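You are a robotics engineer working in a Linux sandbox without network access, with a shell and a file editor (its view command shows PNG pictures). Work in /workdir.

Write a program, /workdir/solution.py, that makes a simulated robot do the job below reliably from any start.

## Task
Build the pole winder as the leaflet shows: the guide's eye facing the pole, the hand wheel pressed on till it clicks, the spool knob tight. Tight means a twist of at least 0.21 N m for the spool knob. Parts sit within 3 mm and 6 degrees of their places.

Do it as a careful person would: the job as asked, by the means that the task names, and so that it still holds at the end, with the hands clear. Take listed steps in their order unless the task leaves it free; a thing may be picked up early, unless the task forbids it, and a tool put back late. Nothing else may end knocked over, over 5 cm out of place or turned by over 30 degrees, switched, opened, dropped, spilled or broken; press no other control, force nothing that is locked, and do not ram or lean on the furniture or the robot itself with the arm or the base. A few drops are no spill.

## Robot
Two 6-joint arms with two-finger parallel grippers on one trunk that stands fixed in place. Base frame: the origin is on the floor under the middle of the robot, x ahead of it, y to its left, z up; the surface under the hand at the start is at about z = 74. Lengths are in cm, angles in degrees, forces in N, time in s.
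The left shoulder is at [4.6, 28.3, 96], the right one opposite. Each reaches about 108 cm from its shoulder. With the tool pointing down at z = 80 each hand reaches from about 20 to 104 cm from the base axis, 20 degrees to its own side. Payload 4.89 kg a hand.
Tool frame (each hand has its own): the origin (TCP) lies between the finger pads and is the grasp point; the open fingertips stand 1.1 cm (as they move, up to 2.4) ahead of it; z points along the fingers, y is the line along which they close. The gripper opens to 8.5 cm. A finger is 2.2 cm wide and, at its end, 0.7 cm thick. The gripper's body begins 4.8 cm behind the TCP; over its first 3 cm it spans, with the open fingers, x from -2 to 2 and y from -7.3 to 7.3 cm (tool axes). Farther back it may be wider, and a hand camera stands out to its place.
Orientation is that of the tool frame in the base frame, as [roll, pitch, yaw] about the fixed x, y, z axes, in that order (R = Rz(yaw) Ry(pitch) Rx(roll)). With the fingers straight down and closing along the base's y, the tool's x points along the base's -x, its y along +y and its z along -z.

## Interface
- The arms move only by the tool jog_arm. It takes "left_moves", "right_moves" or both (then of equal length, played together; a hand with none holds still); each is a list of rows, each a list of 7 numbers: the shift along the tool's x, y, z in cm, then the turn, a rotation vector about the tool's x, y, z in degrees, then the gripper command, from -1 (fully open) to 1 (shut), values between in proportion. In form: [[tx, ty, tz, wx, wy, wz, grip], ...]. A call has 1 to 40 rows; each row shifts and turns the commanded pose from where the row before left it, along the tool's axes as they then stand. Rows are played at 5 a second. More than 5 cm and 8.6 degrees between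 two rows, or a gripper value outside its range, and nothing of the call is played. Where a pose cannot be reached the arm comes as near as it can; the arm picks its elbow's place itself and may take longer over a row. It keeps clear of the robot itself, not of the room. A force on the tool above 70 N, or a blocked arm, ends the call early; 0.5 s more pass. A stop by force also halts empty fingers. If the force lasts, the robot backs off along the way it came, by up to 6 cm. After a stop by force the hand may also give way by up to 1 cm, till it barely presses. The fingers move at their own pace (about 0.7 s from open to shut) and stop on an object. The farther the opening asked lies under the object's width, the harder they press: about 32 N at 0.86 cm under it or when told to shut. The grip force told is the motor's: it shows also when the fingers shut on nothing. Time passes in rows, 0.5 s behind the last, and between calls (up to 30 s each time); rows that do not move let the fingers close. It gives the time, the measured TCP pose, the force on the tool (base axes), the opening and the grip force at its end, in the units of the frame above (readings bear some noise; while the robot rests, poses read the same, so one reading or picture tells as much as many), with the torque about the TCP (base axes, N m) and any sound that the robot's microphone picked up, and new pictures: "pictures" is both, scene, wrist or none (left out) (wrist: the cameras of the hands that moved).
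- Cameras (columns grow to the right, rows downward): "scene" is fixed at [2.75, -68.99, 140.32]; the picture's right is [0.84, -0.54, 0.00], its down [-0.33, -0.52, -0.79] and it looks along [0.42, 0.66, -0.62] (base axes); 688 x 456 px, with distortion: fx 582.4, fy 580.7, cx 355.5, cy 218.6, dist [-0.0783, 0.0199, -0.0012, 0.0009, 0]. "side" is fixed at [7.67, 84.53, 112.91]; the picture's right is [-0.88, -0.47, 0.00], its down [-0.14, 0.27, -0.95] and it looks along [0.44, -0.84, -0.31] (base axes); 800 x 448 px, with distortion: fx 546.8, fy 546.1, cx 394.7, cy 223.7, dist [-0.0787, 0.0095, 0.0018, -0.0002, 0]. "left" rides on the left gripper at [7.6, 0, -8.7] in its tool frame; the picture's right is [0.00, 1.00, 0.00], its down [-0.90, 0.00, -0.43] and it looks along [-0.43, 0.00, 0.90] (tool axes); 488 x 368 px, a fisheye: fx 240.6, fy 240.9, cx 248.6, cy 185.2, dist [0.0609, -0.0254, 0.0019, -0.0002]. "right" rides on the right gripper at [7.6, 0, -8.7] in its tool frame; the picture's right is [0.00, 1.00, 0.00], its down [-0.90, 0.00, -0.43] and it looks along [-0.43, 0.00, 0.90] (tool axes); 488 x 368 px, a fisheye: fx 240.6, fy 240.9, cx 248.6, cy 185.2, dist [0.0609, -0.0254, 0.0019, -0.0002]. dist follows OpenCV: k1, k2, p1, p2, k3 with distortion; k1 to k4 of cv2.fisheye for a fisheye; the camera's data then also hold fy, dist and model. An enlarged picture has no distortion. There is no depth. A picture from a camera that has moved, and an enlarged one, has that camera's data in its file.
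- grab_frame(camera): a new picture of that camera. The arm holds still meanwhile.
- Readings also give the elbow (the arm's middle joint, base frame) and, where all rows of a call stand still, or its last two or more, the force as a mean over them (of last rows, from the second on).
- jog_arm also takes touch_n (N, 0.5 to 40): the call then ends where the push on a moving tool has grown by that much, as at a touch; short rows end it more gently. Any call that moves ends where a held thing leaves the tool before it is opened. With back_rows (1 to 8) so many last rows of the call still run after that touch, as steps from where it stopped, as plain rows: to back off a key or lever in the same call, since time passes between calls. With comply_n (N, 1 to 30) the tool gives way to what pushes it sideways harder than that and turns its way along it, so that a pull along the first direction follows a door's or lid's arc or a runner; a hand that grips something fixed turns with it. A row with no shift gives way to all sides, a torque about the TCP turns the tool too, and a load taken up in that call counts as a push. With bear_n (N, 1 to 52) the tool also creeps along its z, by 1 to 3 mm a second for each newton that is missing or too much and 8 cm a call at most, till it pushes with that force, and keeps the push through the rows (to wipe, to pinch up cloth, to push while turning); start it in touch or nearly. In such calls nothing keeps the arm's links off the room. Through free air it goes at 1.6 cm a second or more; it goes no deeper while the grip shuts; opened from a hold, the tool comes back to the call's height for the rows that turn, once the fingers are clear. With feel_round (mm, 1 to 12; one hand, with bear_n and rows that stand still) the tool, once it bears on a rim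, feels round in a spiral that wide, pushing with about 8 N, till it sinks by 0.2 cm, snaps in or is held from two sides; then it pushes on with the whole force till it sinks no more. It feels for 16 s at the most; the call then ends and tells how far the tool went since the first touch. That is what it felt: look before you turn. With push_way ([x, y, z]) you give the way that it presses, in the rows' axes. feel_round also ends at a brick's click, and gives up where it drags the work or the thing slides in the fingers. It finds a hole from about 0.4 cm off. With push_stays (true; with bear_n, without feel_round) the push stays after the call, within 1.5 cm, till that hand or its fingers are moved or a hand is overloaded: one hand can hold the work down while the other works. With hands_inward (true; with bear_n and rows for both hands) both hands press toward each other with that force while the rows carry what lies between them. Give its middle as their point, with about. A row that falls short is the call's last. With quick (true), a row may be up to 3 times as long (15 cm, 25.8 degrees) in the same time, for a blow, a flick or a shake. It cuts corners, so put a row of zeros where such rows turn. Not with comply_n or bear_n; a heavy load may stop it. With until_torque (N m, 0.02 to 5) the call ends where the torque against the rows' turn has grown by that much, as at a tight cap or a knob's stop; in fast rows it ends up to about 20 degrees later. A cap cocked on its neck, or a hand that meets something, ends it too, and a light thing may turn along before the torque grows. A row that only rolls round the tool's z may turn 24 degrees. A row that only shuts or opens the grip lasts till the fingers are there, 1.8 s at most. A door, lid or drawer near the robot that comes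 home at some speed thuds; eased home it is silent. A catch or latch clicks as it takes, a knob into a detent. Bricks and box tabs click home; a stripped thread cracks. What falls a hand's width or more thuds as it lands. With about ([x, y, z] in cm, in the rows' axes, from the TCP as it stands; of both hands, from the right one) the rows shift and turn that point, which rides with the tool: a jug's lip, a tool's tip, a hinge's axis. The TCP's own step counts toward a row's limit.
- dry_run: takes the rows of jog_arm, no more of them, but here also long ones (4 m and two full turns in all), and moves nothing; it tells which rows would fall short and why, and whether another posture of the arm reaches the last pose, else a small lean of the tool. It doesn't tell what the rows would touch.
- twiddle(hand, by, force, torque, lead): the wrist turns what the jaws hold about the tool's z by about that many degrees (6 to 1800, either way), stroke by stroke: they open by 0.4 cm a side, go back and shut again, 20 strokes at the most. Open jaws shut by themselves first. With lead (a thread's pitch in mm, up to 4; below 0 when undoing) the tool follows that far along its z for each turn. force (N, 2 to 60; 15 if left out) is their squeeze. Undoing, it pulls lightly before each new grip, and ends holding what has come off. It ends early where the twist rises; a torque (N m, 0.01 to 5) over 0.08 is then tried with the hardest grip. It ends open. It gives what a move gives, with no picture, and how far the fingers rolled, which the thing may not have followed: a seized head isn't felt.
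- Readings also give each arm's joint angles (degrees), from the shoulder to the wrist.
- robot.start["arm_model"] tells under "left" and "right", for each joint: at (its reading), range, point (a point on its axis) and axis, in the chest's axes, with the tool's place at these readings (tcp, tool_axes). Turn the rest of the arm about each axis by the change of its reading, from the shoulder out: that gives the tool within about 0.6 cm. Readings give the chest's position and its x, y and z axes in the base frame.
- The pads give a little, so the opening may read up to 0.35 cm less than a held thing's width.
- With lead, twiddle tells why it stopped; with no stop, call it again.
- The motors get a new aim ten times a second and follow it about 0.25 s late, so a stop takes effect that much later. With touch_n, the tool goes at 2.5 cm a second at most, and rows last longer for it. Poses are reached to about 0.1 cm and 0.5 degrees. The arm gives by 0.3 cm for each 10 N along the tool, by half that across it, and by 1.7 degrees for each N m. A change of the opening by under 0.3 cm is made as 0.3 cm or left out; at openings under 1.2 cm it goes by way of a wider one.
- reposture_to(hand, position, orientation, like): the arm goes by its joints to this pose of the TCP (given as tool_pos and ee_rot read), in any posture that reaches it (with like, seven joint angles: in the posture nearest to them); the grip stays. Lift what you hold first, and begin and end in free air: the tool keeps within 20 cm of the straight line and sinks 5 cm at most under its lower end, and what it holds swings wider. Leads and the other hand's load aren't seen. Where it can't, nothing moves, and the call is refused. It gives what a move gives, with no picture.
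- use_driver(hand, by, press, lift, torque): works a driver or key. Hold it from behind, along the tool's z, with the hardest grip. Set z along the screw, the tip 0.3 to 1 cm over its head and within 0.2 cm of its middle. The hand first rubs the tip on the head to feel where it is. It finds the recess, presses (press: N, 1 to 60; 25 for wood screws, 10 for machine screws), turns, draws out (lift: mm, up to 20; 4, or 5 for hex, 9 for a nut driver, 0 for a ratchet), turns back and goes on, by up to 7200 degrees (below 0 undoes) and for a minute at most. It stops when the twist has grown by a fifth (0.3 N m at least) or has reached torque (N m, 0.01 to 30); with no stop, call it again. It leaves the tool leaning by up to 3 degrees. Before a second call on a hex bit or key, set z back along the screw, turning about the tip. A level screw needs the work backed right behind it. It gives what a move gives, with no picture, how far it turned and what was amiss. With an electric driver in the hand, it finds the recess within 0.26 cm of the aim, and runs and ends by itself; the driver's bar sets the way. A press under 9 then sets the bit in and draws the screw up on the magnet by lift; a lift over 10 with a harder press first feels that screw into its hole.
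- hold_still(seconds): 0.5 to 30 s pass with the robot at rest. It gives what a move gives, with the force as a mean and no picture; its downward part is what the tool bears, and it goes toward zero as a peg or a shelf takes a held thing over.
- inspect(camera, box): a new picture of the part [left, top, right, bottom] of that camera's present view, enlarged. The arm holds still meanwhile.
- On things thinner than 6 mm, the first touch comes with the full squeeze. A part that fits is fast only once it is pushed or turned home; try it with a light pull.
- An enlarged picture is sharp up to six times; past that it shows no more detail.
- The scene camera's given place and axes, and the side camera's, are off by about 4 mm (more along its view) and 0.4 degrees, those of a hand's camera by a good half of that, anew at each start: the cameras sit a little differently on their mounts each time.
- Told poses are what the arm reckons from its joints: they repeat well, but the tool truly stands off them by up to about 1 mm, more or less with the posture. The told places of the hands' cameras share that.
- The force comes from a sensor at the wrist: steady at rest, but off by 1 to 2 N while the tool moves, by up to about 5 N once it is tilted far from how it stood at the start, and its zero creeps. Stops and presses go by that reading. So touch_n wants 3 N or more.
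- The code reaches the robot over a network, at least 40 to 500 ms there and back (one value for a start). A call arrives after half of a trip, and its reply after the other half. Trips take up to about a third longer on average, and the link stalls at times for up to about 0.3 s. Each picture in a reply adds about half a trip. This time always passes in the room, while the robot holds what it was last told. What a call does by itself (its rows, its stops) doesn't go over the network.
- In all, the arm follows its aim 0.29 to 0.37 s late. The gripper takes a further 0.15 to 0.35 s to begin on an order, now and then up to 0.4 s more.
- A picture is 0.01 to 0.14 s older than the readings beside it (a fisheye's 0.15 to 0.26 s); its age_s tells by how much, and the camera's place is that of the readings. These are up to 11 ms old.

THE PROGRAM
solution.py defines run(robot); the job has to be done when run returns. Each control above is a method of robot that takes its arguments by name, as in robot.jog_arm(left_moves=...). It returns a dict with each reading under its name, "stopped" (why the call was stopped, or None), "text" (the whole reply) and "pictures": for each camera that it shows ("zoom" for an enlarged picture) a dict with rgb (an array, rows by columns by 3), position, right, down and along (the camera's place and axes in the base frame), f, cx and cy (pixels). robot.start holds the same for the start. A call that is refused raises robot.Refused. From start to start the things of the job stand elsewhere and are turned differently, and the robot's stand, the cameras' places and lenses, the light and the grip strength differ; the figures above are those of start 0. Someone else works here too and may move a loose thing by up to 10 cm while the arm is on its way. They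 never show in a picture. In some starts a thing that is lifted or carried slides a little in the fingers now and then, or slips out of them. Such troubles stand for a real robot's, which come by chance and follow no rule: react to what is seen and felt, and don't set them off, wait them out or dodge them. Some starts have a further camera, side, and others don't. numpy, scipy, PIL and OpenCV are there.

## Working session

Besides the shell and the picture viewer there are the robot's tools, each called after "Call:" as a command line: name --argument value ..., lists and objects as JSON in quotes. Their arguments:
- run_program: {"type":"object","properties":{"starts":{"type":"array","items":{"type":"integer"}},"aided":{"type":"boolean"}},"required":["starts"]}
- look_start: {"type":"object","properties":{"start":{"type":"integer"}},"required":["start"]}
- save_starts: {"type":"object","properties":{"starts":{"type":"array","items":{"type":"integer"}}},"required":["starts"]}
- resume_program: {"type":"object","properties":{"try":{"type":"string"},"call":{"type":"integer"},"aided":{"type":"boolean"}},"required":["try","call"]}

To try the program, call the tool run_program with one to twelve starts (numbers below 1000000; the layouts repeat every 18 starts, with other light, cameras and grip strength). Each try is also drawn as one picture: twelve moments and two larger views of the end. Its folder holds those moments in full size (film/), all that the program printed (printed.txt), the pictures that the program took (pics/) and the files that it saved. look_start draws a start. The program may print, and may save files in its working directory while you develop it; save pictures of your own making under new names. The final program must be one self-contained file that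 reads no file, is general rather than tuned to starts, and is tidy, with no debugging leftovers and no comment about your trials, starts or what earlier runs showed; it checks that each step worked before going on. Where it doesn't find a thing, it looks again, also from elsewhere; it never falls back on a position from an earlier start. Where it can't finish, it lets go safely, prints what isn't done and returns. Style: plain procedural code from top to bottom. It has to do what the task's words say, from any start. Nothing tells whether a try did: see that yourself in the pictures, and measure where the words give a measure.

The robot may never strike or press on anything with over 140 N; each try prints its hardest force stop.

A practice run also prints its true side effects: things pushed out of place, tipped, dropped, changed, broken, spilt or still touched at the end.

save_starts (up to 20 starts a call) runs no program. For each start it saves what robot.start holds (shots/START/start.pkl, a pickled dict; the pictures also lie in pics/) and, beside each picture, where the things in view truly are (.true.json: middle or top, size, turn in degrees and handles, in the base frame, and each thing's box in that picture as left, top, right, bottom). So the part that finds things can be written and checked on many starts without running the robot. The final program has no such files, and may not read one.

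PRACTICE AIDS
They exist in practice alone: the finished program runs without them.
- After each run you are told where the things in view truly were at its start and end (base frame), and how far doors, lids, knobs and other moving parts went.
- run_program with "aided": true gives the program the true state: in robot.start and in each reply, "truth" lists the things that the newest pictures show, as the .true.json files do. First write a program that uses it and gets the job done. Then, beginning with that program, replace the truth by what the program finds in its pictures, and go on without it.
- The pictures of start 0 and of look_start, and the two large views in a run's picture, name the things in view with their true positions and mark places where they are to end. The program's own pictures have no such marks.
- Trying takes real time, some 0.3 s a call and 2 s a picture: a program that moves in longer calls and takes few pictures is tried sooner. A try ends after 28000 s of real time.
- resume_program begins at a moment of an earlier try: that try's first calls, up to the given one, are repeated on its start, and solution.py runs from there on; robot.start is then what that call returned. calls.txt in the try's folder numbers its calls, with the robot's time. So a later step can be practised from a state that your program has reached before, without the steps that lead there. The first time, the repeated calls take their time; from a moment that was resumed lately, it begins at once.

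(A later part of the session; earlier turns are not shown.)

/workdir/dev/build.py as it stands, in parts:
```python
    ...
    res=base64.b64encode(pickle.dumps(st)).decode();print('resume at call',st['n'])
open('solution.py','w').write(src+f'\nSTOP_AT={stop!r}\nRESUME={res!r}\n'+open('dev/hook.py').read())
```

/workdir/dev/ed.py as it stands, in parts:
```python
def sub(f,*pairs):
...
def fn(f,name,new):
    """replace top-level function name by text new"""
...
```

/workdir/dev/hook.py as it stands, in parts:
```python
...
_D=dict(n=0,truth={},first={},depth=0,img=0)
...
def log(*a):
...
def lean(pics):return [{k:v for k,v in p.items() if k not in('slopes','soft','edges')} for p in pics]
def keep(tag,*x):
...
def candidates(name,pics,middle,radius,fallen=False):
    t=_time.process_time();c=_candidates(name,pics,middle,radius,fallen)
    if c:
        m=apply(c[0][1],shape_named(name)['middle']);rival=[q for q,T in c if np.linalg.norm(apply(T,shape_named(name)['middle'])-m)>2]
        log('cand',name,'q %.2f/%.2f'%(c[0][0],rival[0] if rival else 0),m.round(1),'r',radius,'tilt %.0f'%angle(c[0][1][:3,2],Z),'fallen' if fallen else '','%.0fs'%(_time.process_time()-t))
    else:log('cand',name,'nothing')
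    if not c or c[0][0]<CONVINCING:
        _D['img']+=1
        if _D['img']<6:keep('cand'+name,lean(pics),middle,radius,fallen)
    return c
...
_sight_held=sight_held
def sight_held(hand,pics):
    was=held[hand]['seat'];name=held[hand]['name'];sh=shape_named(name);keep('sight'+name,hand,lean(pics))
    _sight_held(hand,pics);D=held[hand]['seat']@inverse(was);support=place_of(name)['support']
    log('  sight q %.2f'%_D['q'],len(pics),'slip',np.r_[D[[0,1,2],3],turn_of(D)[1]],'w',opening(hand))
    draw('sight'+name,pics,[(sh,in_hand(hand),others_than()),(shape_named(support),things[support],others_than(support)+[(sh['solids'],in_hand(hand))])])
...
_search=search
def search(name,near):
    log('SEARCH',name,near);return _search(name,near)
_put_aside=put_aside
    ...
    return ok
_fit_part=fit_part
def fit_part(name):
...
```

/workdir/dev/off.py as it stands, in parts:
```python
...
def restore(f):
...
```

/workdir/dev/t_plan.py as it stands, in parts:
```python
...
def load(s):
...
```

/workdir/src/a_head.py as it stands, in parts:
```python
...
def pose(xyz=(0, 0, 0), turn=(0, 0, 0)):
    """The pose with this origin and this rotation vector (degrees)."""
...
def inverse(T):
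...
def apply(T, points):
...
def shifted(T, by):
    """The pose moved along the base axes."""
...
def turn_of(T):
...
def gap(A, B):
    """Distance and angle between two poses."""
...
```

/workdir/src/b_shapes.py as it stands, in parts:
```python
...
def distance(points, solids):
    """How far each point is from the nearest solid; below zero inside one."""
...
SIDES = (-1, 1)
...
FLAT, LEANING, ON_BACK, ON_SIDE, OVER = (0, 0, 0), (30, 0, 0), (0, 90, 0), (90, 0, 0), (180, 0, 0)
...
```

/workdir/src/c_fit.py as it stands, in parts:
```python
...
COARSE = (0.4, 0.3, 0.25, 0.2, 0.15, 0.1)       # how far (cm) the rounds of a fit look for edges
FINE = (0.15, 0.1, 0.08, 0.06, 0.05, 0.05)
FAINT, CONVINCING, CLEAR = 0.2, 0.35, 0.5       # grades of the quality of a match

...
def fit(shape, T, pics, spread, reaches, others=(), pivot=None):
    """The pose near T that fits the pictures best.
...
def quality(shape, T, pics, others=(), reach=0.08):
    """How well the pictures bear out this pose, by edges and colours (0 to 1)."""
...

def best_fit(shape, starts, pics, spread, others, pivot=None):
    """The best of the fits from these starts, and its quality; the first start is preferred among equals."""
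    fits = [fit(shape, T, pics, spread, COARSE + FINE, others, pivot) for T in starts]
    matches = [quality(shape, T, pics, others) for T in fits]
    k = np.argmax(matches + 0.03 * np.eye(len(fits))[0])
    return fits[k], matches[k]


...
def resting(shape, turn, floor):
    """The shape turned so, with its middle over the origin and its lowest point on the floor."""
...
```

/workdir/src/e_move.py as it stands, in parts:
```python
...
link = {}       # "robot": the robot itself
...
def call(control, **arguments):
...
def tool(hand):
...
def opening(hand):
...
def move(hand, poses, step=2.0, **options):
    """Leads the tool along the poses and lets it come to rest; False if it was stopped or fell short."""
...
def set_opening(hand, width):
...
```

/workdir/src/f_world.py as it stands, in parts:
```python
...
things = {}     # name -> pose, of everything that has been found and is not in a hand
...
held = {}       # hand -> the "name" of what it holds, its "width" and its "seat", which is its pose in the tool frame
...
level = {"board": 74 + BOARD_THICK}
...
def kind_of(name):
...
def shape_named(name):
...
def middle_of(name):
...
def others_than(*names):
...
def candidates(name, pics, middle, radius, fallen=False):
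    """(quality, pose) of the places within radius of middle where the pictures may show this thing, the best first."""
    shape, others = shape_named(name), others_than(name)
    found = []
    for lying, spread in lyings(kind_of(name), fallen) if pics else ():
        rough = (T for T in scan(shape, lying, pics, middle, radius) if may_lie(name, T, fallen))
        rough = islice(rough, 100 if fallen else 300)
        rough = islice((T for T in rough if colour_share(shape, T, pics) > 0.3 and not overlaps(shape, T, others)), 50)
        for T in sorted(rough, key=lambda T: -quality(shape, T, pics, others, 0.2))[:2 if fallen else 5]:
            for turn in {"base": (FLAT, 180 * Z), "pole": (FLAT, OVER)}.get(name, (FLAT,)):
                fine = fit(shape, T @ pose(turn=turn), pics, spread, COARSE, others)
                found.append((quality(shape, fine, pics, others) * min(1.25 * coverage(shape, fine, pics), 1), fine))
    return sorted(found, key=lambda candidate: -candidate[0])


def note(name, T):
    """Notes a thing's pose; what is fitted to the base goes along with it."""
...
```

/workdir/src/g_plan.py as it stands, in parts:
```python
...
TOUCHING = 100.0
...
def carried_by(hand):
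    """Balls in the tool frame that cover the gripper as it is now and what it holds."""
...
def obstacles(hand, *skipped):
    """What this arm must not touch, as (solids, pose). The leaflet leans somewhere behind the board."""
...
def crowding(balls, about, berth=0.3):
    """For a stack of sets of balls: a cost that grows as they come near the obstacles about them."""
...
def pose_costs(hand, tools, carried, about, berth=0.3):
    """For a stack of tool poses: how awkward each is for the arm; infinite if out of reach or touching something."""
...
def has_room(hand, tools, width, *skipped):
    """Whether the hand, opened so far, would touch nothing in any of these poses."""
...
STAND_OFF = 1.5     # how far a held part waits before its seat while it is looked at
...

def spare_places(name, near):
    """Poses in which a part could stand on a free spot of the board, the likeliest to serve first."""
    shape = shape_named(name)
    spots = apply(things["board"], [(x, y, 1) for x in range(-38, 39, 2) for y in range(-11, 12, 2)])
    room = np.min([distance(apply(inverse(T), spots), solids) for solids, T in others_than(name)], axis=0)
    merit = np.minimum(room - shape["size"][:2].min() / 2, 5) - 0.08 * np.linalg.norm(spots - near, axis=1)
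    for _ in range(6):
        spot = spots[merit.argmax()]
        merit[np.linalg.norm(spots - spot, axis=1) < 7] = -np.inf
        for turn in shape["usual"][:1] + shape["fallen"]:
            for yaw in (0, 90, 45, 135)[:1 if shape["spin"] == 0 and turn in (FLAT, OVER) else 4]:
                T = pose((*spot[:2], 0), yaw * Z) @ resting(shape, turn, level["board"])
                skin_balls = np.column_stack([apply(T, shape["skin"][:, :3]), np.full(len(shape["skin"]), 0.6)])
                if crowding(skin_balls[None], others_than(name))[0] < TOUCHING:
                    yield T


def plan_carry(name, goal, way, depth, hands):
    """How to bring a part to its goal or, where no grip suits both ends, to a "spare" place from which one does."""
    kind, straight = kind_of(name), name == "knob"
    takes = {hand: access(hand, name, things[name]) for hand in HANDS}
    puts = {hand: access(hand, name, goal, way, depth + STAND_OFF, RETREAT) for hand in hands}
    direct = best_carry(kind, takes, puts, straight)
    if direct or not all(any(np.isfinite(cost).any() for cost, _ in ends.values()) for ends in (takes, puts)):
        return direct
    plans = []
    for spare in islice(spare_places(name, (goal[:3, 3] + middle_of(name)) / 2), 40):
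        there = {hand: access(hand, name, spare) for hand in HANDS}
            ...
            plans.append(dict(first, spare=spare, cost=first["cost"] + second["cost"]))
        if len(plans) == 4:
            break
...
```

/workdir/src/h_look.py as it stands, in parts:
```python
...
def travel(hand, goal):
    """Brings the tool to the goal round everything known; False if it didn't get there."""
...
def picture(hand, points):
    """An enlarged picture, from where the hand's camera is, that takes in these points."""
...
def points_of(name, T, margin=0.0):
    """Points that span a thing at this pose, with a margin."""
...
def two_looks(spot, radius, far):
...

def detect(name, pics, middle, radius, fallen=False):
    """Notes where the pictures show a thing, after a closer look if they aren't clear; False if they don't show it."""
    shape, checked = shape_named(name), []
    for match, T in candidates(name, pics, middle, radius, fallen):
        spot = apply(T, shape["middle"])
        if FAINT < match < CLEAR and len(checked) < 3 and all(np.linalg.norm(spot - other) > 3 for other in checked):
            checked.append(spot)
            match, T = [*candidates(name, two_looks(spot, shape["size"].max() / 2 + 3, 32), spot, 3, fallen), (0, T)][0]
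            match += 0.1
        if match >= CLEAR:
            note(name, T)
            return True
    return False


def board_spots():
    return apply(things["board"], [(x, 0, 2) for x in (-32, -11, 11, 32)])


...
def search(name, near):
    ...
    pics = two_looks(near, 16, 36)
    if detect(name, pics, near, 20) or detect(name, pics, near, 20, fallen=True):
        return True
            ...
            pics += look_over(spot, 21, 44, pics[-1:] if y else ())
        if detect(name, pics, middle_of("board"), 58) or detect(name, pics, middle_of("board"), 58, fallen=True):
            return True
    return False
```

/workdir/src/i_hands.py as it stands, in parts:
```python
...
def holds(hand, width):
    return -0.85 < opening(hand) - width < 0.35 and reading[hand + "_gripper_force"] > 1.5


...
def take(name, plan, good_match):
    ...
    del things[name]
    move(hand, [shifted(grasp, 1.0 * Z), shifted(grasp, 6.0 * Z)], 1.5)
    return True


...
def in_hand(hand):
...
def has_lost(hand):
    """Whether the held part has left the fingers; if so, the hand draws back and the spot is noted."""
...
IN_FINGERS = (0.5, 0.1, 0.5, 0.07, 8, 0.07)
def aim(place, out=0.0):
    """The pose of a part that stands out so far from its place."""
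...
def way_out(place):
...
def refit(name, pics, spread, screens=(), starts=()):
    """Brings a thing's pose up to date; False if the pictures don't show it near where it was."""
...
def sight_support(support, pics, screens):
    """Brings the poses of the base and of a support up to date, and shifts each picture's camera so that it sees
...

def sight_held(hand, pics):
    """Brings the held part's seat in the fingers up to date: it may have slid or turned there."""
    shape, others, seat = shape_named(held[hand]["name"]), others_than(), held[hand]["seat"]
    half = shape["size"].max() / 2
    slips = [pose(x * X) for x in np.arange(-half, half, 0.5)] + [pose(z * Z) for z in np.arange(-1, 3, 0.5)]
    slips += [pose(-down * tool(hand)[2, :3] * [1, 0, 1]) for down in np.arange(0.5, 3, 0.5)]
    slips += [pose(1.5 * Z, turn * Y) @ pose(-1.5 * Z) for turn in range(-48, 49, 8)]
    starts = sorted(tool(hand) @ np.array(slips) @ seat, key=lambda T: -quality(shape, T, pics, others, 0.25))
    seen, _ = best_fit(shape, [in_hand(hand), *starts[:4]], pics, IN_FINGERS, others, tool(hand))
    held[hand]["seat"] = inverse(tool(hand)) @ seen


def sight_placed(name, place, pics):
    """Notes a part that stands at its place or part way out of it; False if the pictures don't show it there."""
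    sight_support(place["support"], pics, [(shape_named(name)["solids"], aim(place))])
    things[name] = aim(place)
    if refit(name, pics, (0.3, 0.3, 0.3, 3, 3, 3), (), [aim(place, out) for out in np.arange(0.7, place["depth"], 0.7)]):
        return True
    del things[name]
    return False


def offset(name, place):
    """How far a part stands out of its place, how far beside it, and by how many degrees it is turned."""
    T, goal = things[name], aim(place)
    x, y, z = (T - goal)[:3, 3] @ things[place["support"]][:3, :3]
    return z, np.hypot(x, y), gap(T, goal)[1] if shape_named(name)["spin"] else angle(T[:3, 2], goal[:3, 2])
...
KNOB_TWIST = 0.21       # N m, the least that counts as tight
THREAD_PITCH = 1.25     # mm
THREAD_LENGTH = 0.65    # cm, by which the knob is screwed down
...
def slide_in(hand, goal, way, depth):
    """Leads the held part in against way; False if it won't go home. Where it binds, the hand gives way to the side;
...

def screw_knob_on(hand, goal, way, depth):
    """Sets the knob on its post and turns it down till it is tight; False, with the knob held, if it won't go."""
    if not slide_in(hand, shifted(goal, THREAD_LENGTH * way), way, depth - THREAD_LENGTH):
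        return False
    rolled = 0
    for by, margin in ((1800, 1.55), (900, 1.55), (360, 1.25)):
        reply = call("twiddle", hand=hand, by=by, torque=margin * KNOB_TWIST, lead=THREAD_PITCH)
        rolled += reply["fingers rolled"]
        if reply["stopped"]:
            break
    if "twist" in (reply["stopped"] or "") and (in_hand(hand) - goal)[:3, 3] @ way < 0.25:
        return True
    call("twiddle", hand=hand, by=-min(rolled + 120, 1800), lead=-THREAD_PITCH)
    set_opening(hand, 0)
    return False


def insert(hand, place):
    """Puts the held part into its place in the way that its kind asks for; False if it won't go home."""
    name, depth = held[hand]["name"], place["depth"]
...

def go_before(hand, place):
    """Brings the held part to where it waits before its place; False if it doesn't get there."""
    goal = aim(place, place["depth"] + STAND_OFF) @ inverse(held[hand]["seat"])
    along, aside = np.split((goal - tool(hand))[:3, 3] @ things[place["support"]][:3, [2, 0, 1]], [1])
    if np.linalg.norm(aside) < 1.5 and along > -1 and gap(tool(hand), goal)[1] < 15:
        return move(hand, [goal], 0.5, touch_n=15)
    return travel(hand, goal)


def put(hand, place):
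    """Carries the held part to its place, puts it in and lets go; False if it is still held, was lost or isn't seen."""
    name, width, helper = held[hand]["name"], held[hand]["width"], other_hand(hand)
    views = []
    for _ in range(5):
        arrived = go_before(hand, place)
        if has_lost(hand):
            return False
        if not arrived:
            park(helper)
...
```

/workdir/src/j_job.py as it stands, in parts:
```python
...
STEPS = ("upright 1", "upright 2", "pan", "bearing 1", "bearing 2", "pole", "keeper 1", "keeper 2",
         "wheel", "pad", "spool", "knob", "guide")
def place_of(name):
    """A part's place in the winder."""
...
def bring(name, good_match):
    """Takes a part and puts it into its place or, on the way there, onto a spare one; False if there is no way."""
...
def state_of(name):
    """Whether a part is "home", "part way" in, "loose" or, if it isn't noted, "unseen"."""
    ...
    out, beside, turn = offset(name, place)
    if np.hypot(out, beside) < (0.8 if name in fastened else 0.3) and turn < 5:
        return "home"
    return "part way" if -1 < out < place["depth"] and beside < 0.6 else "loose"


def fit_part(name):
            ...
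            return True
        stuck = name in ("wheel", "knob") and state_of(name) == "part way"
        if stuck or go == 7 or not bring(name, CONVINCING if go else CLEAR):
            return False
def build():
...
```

View /tmp/m.png

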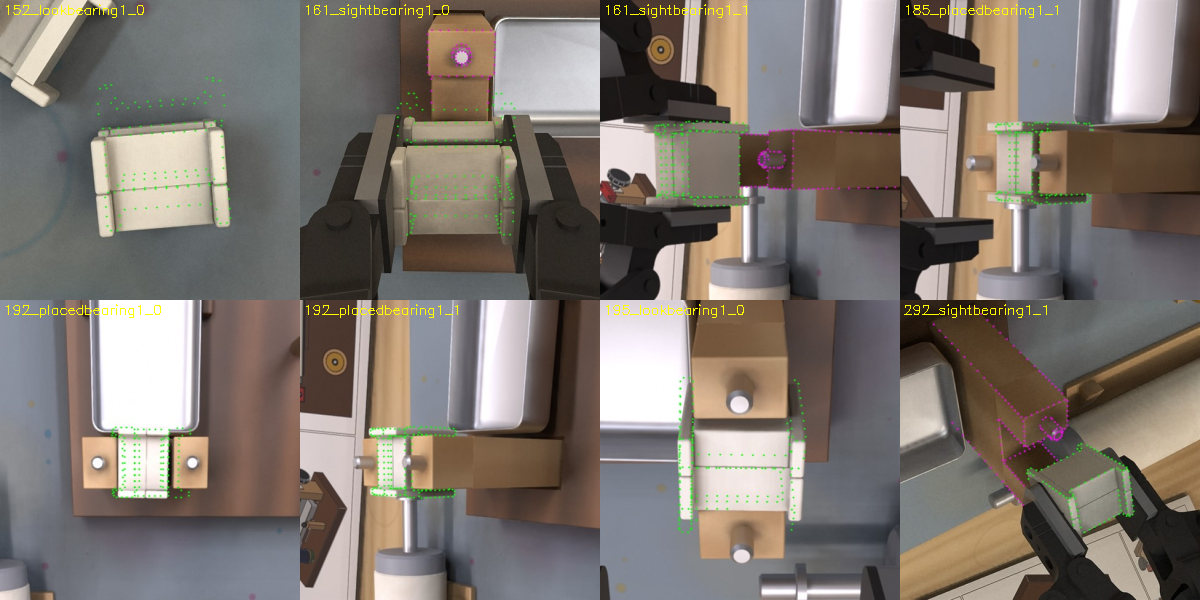

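```bash
cd /workdir && cat dev/ed.py && cat > /tmp/e.py <<'E'
import sys;sys.path.insert(0,'dev')
from ed import *
sub('c','''FAINT, CONVINCING, CLEAR = 0.2, 0.35, 0.5       # grades of the quality of a match''','''FAINT, CONVINCING, CLEAR, SURE = 0.2, 0.35, 0.5, 0.65       # grades of the quality of a match''',
'''def best_fit(shape, starts''','''def likeliest(shape, poses, pics, others, count):
    """So many of the poses: those that, roughly, match the pictures best."""
    return sorted(poses, key=lambda T: -quality(shape, T, pics, others, 0.25))[:count]


def best_fit(shape, starts''')
sub('f','''        for T in sorted(rough, key=lambda T: -quality(shape, T, pics, others, 0.2))[:2 if fallen else 5]:''','''        for T in likeliest(shape, rough, pics, others, 3 if fallen else 5):''')
fn('g','spare_places','''def spare_places(name, near):
    """Poses in which a part could stand on a free spot of the board, the likeliest to serve first."""
    shape, others = shape_named(name), others_than(name)
    spots = apply(things["board"], [(x, y, 1) for x in range(-38, 39, 2) for y in range(-11, 12, 2)])
    room = np.min([distance(apply(inverse(T), spots), solids) for solids, T in others_than()], axis=0)
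    merit = np.minimum(room - shape["size"][:2].min() / 2, 4) - 0.1 * np.linalg.norm(spots - near, axis=1)
    best = []
    for _ in range(7):
        best.append(spots[merit.argmax()])
        merit[np.linalg.norm(spots - best[-1], axis=1) < 7] = -np.inf
    for turn in shape["usual"][:1] + shape["fallen"]:
        for yaw, spot in product((0, 90, 45, 135)[:1 if shape["spin"] == 0 and turn in (FLAT, OVER) else 4], best):
            T = pose((*spot[:2], 0), yaw * Z) @ resting(shape, turn, level["board"])
            skin_balls = np.column_stack([apply(T, shape["skin"][:, :3]), np.full(len(shape["skin"]), 0.6)])
            if crowding(skin_balls[None], others)[0] < TOUCHING:
                yield T
''')
sub('g','''    for spare in islice(spare_places(name, (goal[:3, 3] + middle_of(name)) / 2), 40):''','''    for spare in spare_places(name, (goal[:3, 3] + middle_of(name)) / 2):''','len(plans) == 4','len(plans) == 10')
fn('h','detect','''def detect(name, pics, middle, radius, fallen=False):
    """Notes where the pictures show a thing, after a closer look if they leave doubt; False if they don't show it."""
    shape, checked = shape_named(name), []
    for match, T in candidates(name, pics, middle, radius, fallen):
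        spot = apply(T, shape["middle"])
        if match < FAINT or len(checked) == 4:
            break
        if any(np.linalg.norm(spot - other) < 3 for other in checked):
            continue
        checked.append(spot)
        if match < (1 if fallen else CLEAR):
            closer = two_looks(spot, shape["size"].max() / 2 + 3, 32)
            match, T = [*candidates(name, closer, spot, 3, fallen), (0, T)][0]
        if match > (CLEAR + CONVINCING) / 2:
            note(name, T)
            return True
    return False
''')
sub('h','''    if detect(name, pics, near, 20) or detect(name, pics, near, 20, fallen=True):''','''    if detect(name, pics, near, 20, fallen=True):''',
'''        if detect(name, pics, middle_of("board"), 58) or detect(name, pics, middle_of("board"), 58, fallen=True):''','''        if detect(name, pics, middle_of("board"), 58, fallen=True):''')
sub('i','-0.85 < opening(hand) - width','-0.6 < opening(hand) - width',
'''    move(hand, [shifted(grasp, 1.0 * Z), shifted(grasp, 6.0 * Z)], 1.5)
    return True''','''    move(hand, [shifted(grasp, 1.0 * Z), shifted(grasp, 6.0 * Z)], 1.5)
    return not has_lost(hand)''')
fn('i','sight_held','''def sight_held(hand, pics):
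    """Brings the held part's seat in the fingers up to date: it may have slid or turned there."""
    shape, others, seat = shape_named(held[hand]["name"]), others_than(), held[hand]["seat"]
    slides = [x for x in np.arange(-4.9, 5, 0.7) if abs(x) < shape["size"].max() / 2]
    slips = [pose(1.5 * Z, turn * Y) @ pose((x, 0, z - 1.5))
             for turn, x, z in product(range(-32, 33, 8), slides, np.arange(-0.7, 2.2, 0.7))]
    middle = apply(seat, shape["middle"])
    slips += [pose(middle, turn * Y) @ pose(-middle) for turn in range(45, 316, 15)]
    starts = likeliest(shape, tool(hand) @ np.array(slips) @ seat, pics, others, 6)
    seen, _ = best_fit(shape, [in_hand(hand), *starts], pics, IN_FINGERS, others, tool(hand))
    held[hand]["seat"] = inverse(tool(hand)) @ fit(shape, seen, pics, IN_FINGERS, COARSE[2:] + FINE, others, tool(hand))
''')
fn('i','sight_placed','''def sight_placed(name, place, pics):
    """Notes a part that stands at its place or a little off it; False if the pictures don't show it there."""
    shape = shape_named(name)
    sight_support(place["support"], pics, [(shape["solids"], aim(place))])
    starts = [aim(place, out) for out in np.arange(0.7, place["depth"], 0.7)]
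    if name in ("pan", "pole"):
        length = np.eye(3)[shape["size"].argmax()]
        starts += [aim(place, 0.4) @ pose(s * by * length) for s in SIDES for by in (0.7, 1.4, 2.1)]
    things[name] = aim(place)
    if refit(name, pics, (0.3, 0.3, 0.3, 3, 3, 3), (), starts):
        return True
    del things[name]
    return False
''')
fn('i','screw_knob_on','''def screw_knob_on(hand, goal, way, depth):
    """Sets the knob on its post and turns it down till it is tight; False, with the knob taken off again, if it
    binds early or doesn't come tight."""
    if not slide_in(hand, shifted(goal, THREAD_LENGTH * way), way, depth - THREAD_LENGTH):
        return False
    rolled, whole_way = 0, 3600 * THREAD_LENGTH / THREAD_PITCH
    for margin in (1.55, 1.55, 1.55, 1.25):
        reply = call("twiddle", hand=hand, by=900, torque=margin * KNOB_TWIST, lead=THREAD_PITCH)
        rolled += reply["fingers rolled"]
        if reply["stopped"]:
            break
    if "twist" in (reply["stopped"] or "") and rolled > 0.8 * whole_way:
        return True
    for _ in range(2 + int(rolled / 700)):
        if call("twiddle", hand=hand, by=-700, lead=-THREAD_PITCH)["stopped"]:
            break
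    set_opening(hand, 0)
    return False
''')
fn('i','go_before','''def go_before(hand, place):
    """Brings the held part to where it waits before its place; False if it doesn't get there. The last stretch is
    straight, and begins with a look at how the part sits in the fingers."""
    def waiting(farther):
        return aim(place, place["depth"] + STAND_OFF + farther) @ inverse(held[hand]["seat"])

    out = (tool(hand) - waiting(0))[:3, 3] @ way_out(place)
    far, turn = gap(tool(hand), waiting(out))
    if far > 1.5 or turn > 15 or not -5 < out < 10:
        stretch = np.array([waiting(farther) for farther in range(1, 10)])
        out = np.cumprod(np.isfinite(pose_costs(hand, stretch, carried_by(hand), obstacles(hand)))).sum()
        if not travel(hand, waiting(out)):
            return False
        sight_held(hand, [picture(hand, points_of(held[hand]["name"], in_hand(hand), 1.5))])
    if not has_room(hand, [waiting(out), waiting(0)], held[hand]["width"]):
        return False
    return move(hand, [waiting(max(out, 0)), waiting(0)], 0.5, touch_n=10)
''')
sub('j','''    if np.hypot(out, beside) < (0.8 if name in fastened else 0.3) and turn < 5:
        return "home"''','''    has_clicked = name == "wheel" and name in fastened
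    if np.hypot(out, beside) < (0.8 if has_clicked else 0.3) and turn < 5 and (name != "knob" or name in fastened):
        return "home"''',
'''        stuck = name in ("wheel", "knob") and state_of(name) == "part way"
        if stuck or go == 7 or not bring(name, CONVINCING if go else CLEAR):''','''        stuck = name in fastened or name == "wheel" and state_of(name) == "part way"
        if stuck or go == 7 or not bring(name, (SURE, CONVINCING)[go % 2]):''')
E
python /tmp/e.py && cat > dev/t_sight.py <<'E'
exec(open('dev/off.py').read())
_bf=best_fit
def best_fit(*a):
    global Q;T,Q=_bf(*a);return T,Q
import re
for f in sys.argv[1:]:
    hand,pics=restore(f);seat=held[hand]['seat'];name=held[hand]['name'];out=f[5:].replace('/dbg/',' ')[:-4].ljust(34)
    for P in (pics[:1],pics):
        held[hand]['seat']=seat;t=time.time();sight_held(hand,P);D=held[hand]['seat']@inverse(seat)
        out+=' | q %.2f %5.2f %5.2f %5.2f %4.0f %2.0fs'%(Q,*D[:3,3],turn_of(D)[1],time.time()-t)
        big=max(abs(D[:3,3]).max()/.45,abs(turn_of(D)[1])/4)>1
        out+='*' if big else ' '
    if '*' in out:print(out,flush=True)
E
(python dev/t_sight.py runs/020_start{55,56,57,61}/dbg/*sight*.pkl > /tmp/a.txt &  python dev/t_sight.py runs/020_start{63,67,68,70}/dbg/*sight*.pkl > /tmp/b.txt; wait); cat /tmp/a.txt /tmp/b.txt; ls runs/020*/dbg/*sight*.pkl | wc -l
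```

```text
def sub(f,*pairs):
    p='/workdir/'+(f if '/' in f else __import__('glob').glob(f'/workdir/src/{f}_*.py')[0][9:]);s=open(p).read()
    for a,b in zip(pairs[::2],pairs[1::2]):
        assert s.count(a)==1,(f,s.count(a),a[:60]);s=s.replace(a,b)
    open(p,'w').write(s)
def fn(f,name,new):
    """replace top-level function name by text new"""
    import re
    p='/workdir/'+(f if '/' in f else __import__('glob').glob(f'/workdir/src/{f}_*.py')[0][9:]);s=open(p).read()
    m=re.search(r'^def %s\(.*?(?=^\S|\Z)'%name,s,re.S|re.M);assert m,name
    s=s[:m.start()]+(new.strip('\n')+'\n\n\n' if new.strip() else '')+s[m.end():];open(p,'w').write(s)
Still running in the background as job /tmp/bash_jobs.1000/22c7637e15ef (pid 4425).
```

```bash
cat /tmp/bash_jobs.1000/22c7637e15ef/stdout | tail -n +11; cat /tmp/bash_jobs.1000/22c7637e15ef/stderr | tail
```

```text
    s=s[:m.start()]+(new.strip('\n')+'\n\n\n' if new.strip() else '')+s[m.end():];open(p,'w').write(s)
020_start55 101_sightpan           | q 0.82  2.89 -0.02 -2.13   29  4s* | q 0.83  3.14 -0.03 -2.30   29 10s*
020_start55 161_sightbearing1      | q 0.57 -0.91 -0.22 -1.40   31  4s* | q 0.62 -0.88 -0.16  3.16  162  6s*
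020_start55 204_sightbearing1      | q 0.85 -0.33 -0.11  0.39   73  2s* | q 0.80 -0.35 -0.12  0.42   73  5s*
020_start55 250_sightbearing1      | q 0.66  0.27 -0.11 -1.21  -13  3s* | q 0.53  0.17 -0.11 -0.28   12  5s*
020_start55 292_sightbearing1      | q 0.55 -0.56  0.01 -0.06   56  3s* | q 0.78 -0.80 -0.25  0.87   72  7s*
020_start55 510_sightpad           | q 0.86 -0.39  0.02  0.94  -11  2s* | q 0.66 -0.33  0.20  0.15    2  4s 
020_start56 128_sightbearing1      | q 0.84 -0.15  0.09  0.11    0  3s  | q 0.80 -0.19  0.08  3.65 -180  6s*
020_start56 356_sightpad           | q 0.77 -0.40  0.07  0.45   -3  2s* | q 0.62 -0.04  0.15 -0.21   -1  5s 
020_start57 137_sightbearing1      | q 0.82 -0.02  0.08  3.42 -179  4s* | q 0.71 -0.17  0.07  0.01    1  9s 
020_start57 295_sightpad           | q 0.76 -0.42  0.00  0.84   -5  2s* | q 0.63 -0.03 -0.14  0.06    0  4s 
020_start57 342_sightknob          | q 0.81 -0.14  0.05  0.49  -12  2s* | q 0.74 -0.12  0.03  0.11   -0  5s 
020_start61 306_sightpad           | q 0.77 -0.10 -0.21  0.56   -4  1s* | q 0.68  0.05 -0.22  0.01    1  4s 
020_start63 116_sightbearing1      | q 0.86  0.04 -0.04  0.06   -2  3s  | q 0.81  0.09 -0.05  4.22 -180  9s*
020_start63 136_sightbearing2      | q 0.74  0.25 -0.06 -0.08    0  3s  | q 0.82  0.15 -0.07  3.48  180  8s*
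020_start63 301_sightkeeper1       | q 0.85 -0.06  0.10  0.70    1  2s* | q 0.90 -0.05  0.08  0.73   -0  4s*
020_start67 112_sightbearing1      | q 0.78  0.14 -0.09  3.44 -180  3s* | q 0.66  0.07 -0.09 -0.02    0  9s 
020_start67 132_sightbearing2      | q 0.77 -0.02 -0.09  3.38  180  2s* | q 0.50 -0.03 -0.08 -0.04   -0  7s 
020_start67 253_sightpad           | q 0.79 -0.06  0.07  0.67   -9  2s* | q 0.61  0.18  0.25 -0.12   -1  4s 
020_start67 315_sightguide         | q 0.87 -0.18 -0.10  0.47    4  2s* | q 0.78  0.15 -0.11  0.08    0  6s 
020_start68 117_sightbearing1      | q 0.85 -0.45 -0.03  0.45   22  2s* | q 0.78  0.01 -0.05  0.04    0  8s 
020_start68 256_sightpad           | q 0.85 -1.12  0.05  4.37  165  1s* | q 0.71  0.08 -0.07 -0.23    0  3s 
020_start68 302_sightknob          | q 0.89 -0.22 -0.02 -0.44   15  2s* | q 0.88 -0.25 -0.03 -0.40   15  4s*
020_start70 132_sightbearing1      | q 0.79 -0.06  0.12 -0.05   -0  3s  | q 0.85 -0.10  0.10  3.49 -180  7s*
020_start70 310_sightpad           | q 0.77  0.23  0.02  0.13  -10  1s* | q 0.65  0.30 -0.02 -0.15   -5  4s*
116
```

```bash
cd /workdir && cat > /tmp/e.py <<'E'
import sys;sys.path.insert(0,'dev')
from ed import *
fn('i','sight_held','''def sight_held(hand, pics, least_gain=-1.0):
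    """Brings the held part's seat in the fingers up to date: it may have slid or turned there. The seat stays as
    it is unless another matches the pictures better by least_gain."""
    shape, others, seat = shape_named(held[hand]["name"]), others_than(), held[hand]["seat"]

    def settled(T):
        T = fit(shape, T, pics, IN_FINGERS, COARSE + FINE, others, tool(hand))
        far, turn = gap(T @ pose(shape["middle"]), in_hand(hand) @ pose(shape["middle"]))
        return quality(shape, T, pics, others) - 0.04 * far - 0.0015 * turn, T

    fits = [settled(in_hand(hand))]
    if fits[0][0] < 0.78 - max(least_gain, 0):
        slides = [x for x in np.arange(-4.9, 5, 0.7) if abs(x) < shape["size"].max() / 2]
        slips = [pose(1.5 * Z, turn * Y) @ pose((x, 0, z - 1.5))
                 for turn, x, z in product(range(-30, 31, 10), slides, np.arange(-0.7, 2.2, 0.7))]
        middle = apply(seat, shape["middle"])
        slips += [pose(middle, s * turn * Y) @ pose(-middle) for s in SIDES for turn in range(45, 106, 15)]
        fits += [settled(T) for T in likeliest(shape, tool(hand) @ np.array(slips) @ seat, pics, others, 6)]
    match, seen = max(fits, key=lambda candidate: candidate[0])
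    if match > fits[0][0] + least_gain:
        held[hand]["seat"] = inverse(tool(hand)) @ settled(seen)[1]
''')
sub('i','''in_hand(hand), 1.5))])
    if not has_room''','''in_hand(hand), 1.5))], 0.12)
    if not has_room''','''        sight_held(hand, pics)
''','''        sight_held(hand, pics[:len(hands)])
''')
E
python /tmp/e.py && cat > dev/t_sight.py <<'E'
exec(open('dev/off.py').read())
rng=np.random.default_rng(1)
for f in sys.argv[1:]:
    hand,pics=restore(f);seat=held[hand]['seat'];name=held[hand]['name'];out=f[9:].replace('/dbg/',' ')[:-4].ljust(30);sh=shape_named(name);M=pose(sh['middle'])
    def rep(ref,lim=(.45,4)):
        D=(held[hand]['seat']@M)[:3,3]-(ref@M)[:3,3];a=turn_of(held[hand]['seat']@inverse(ref))[1]
        return ' | %.2f %5.2f %5.2f %4.0f'%(quality(sh,in_hand(hand),pics,others_than()),D[0],D[2],a)+('*' if abs(D).max()>lim[0] or abs(a)>lim[1] else ' ')
    sight_held(hand,pics[:1],.12);out+=rep(seat)
    held[hand]['seat']=seat;t=time.time();sight_held(hand,pics[:-1]);out+=rep(seat)+'%2.0fs'%(time.time()-t);true=held[hand]['seat']
    x,z,a=rng.uniform(-1.5,1.5),rng.uniform(-.4,1.2),rng.uniform(-20,20)
    held[hand]['seat']=inverse(pose(1.5*Z,a*Y)@pose((x,0,z-1.5)))@true
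    sight_held(hand,pics[:1],.12);sight_held(hand,pics[:-1]);out+=' slip %4.1f %4.1f %3.0f'%(x,z,a)+rep(true,(.15,2))
    if '*' in out:print(out,flush=True)
E
export OMP_NUM_THREADS=1 OPENBLAS_NUM_THREADS=1; (timeout 560 python dev/t_sight.py runs/020_start{55,56,57}/dbg/*sight*.pkl > /tmp/a.txt &  timeout 560 python dev/t_sight.py runs/020_start{67,68,70}/dbg/*sight*.pkl > /tmp/b.txt; wait); cat /tmp/a.txt /tmp/b.txt
```

```text
start55 101_sightpan           | 0.67  3.84 -2.38   29* | 0.83  4.10 -2.51   29* 6s slip  1.0  0.3   2 | 0.84  0.00 -0.00   -0 
start55 161_sightbearing1      | 0.43  0.46 -1.59  -17* | 0.58 -0.18 -0.44   -7* 5s slip -1.4  0.8   2 | 0.59  0.04 -0.83  -26*
start55 204_sightbearing1      | 0.78  0.32 -0.10   73* | 0.79  0.31 -0.07   73* 6s slip -0.5  0.9  -8 | 0.80  0.00  0.00   -0 
start55 250_sightbearing1      | 0.42  0.00  0.00    0  | 0.53  0.33 -0.29   13* 6s slip -0.1 -0.2  -4 | 0.49  0.12  0.36    5*
start55 292_sightbearing1      | 0.29  0.00  0.00    0  | 0.78  0.41 -0.03   72* 7s slip -0.9  0.0  10 | 0.78  0.00 -0.00   -0 
start67 253_sightpad           | 0.36 -0.37  0.63   -9* | 0.61  0.16 -0.11   -1  3s slip -0.7 -0.1  19 | 0.59 -0.01 -0.00    0 
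start68 117_sightbearing1      | 0.74  0.00  0.00    0  | 0.79  0.03  0.05    1  0s slip -1.1  0.9   7 | 0.71 -0.18 -0.15   -1*
start68 302_sightknob          | 0.40  0.00  0.00    0  | 0.88  0.38 -0.46   15* 0s slip  1.2  0.3   4 | 0.88  0.00 -0.00    0 
start70 310_sightpad           | 0.40  0.00  0.00    0  | 0.65  0.12 -0.17   -5* 2s slip -0.2  0.7  -2 | 0.65 -0.00 -0.00   -0 
```

```bash
cd /workdir && cat > /tmp/e.py <<'E'
import sys;sys.path.insert(0,'dev')
from ed import *
sub('dev/hook.py','''def sight_held(hand,pics):
    was=held[hand]['seat'];name=held[hand]['name'];sh=shape_named(name);keep('sight'+name,hand,lean(pics))
    _sight_held(hand,pics);D=held[hand]['seat']@inverse(was);support=place_of(name)['support']
    log('  sight q %.2f'%_D['q'],''','''def sight_held(hand,pics,*a):
    was=held[hand]['seat'];name=held[hand]['name'];sh=shape_named(name)
    if not a:keep('sight'+name,hand,lean(pics))
    _sight_held(hand,pics,*a);D=held[hand]['seat']@inverse(was);support=place_of(name)['support']
    if a and held[hand]['seat'] is was:return
    log('  SLIP' if a else '  sight','q %.2f'%quality(sh,in_hand(hand),pics,others_than()),''',
'''_fit_part=fit_part''','''_take=take
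def take(name,plan,good):
    ok=_take(name,plan,good);h=plan['hand']
    if 'rng' not in _D:
        _D['rng']=np.random.default_rng(int(link['robot'].start['pictures']['left']['f']*1e4));_D['drop']=[n for n in STEPS if _D['rng'].random()<DROP];log('will drop',_D['drop']) if DROP else 0
    if ok and name in _D['drop']:
        _D['drop'].remove(name);r=_D['rng'];a=r.uniform(0,6.28);T=tool(h).copy();T[:3,:3]=pose(turn=r.uniform(5,25)*np.array([np.cos(a),np.sin(a),0]))[:3,:3]@T[:3,:3]
        move(h,[T]);set_opening(h,held[h]['width']+1);set_opening(h,0);log('DROPPED',name);return not has_lost(h)
    return ok
_fit_part=fit_part''',
'''    if not c or c[0][0]<CONVINCING:''','''    if not c or c[0][0]<CONVINCING or fallen:''',"_D['img']<6","_D['img']<16",
'''    log('SEARCH',name,near);return _search(name,near)''','''    log('SEARCH',name,near.round(1));ok=_search(name,near)
    k=kind_of(name);tr=[np.round(t['centre'],1) for t in _D['truth'] if k in t['name']] if isinstance(_D['truth'],list) else ''
    log('  found' if ok else '  NOT found',middle_of(name).round(1) if ok else '','z axis',things[name][:3,2].round(2) if ok else '','true',*tr);return ok''')
sub('dev/build.py','''RESUME={res!r}\\n''','''RESUME={res!r}\\nDROP={float(__import__("os").environ.get("DROP",0))}\\n''')
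E
python /tmp/e.py; grep -n "centre" dev/data.py | head -3; python - <<'E'
import json,glob
d=json.load(open(glob.glob('/workdir/shots/0/pics/*left*.true.json')[0]));print(type(d),str(d)[:400])
E
grep -n "centre" dev/*.py | head -5; for s in 9 3 16; do OMP_NUM_THREADS=1 python dev/t_plan.py $s; done
```

```text
6:        T=pose(t['centre'],(0,0,t['yaw']))@pose(turn=(90,0,0));return T@pose((0,0,-.75))
7:    T=pose(t['centre'],(0,0,t['yaw']));T[2,3]=t['centre'][2]-t['size'][2]/2
<class 'dict'> {'time_s': 0.0, 'things': [{'name': 'winder base', 'centre': [47.5, 1.0, 79.8], 'size': [29.0, 16.0, 9.9], 'yaw': -90.0, 'tilt': 0, 'foot_top_z': [74.9, 84.8], 'box': [15, -63, 218, 85]}, {'name': 'drip pan', 'centre': [62.3, -6.7, 75.9], 'size': [17.0, 5.6, 2.0], 'yaw': 93.0, 'tilt': 0, 'foot_top_z': [74.9, 76.9], 'box': [42, 76, 133, 127]}, {'name': 'upright', 'centre': [58.0, -21.0, 80.3], 'siz
dev/data.py:6:        T=pose(t['centre'],(0,0,t['yaw']))@pose(turn=(90,0,0));return T@pose((0,0,-.75))
dev/data.py:7:    T=pose(t['centre'],(0,0,t['yaw']));T[2,3]=t['centre'][2]-t['size'][2]/2
dev/e4.py:17:        for t in r.get('truth',[]):truth[(t['name'],tuple(t['centre']))]=t
dev/e4.py:34:            if goj(h,aim((*b['centre'][:2],77.5),36,yaw,tilt)):z(h,[158,20,338,200],'calib')
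dev/hook.py:109:    k=kind_of(name);tr=[np.round(t['centre'],1) for t in _D['truth'] if k in t['name']] if isinstance(_D['truth'],list) else ''
9: upr L1.9/15,15 upr R0.3 pan L1.5 bea R5.7/30,30 bea R1.5/15,15 pol L0.3 kee R4.1/30,30 kee R2.2 whe R3.6/45,45 steady 0.0 pad L2.0 spo L0.7/15,15 kno* L8.5/23,60 kno L1.9 gui L0.7 36s
3: upr L1.0 upr R0.3 pan R1.3 bea L1.6 bea R0.9 pol L2.9/33,15 kee L2.5 kee R2.0 whe R3.6/45,45 steady 0.0 pad L1.2 spo L1.8/30,30 kno* L3.2/15,15 kno L1.9 gui L0.7/15,15 20s
16: upr R0.3 upr* R1.1 upr L0.8/15,15 pan L1.3 bea R0.9 bea* R2.4 bea L1.5/15,15 pol L0.3 kee R2.0 kee* R4.0 kee L2.4/15,15 whe* R4.9/15,15 whe L3.8/45,47 steady 0.4 pad L3.2/15,15 spo L0.7/15,15 kno* L10.5/20,60 kno L2.2 gui L1.7/15,15 54s
```

```bash
cd /workdir && sed -i "s/tr=\[np.round(t\['centre'\],1) for t in/tr=[(t['centre'],t['tilt']) for t in/" dev/hook.py && DROP=0.35 python dev/build.py dev && python -c "import solution" && rm -f log.txt
```

```text
(no output)
```

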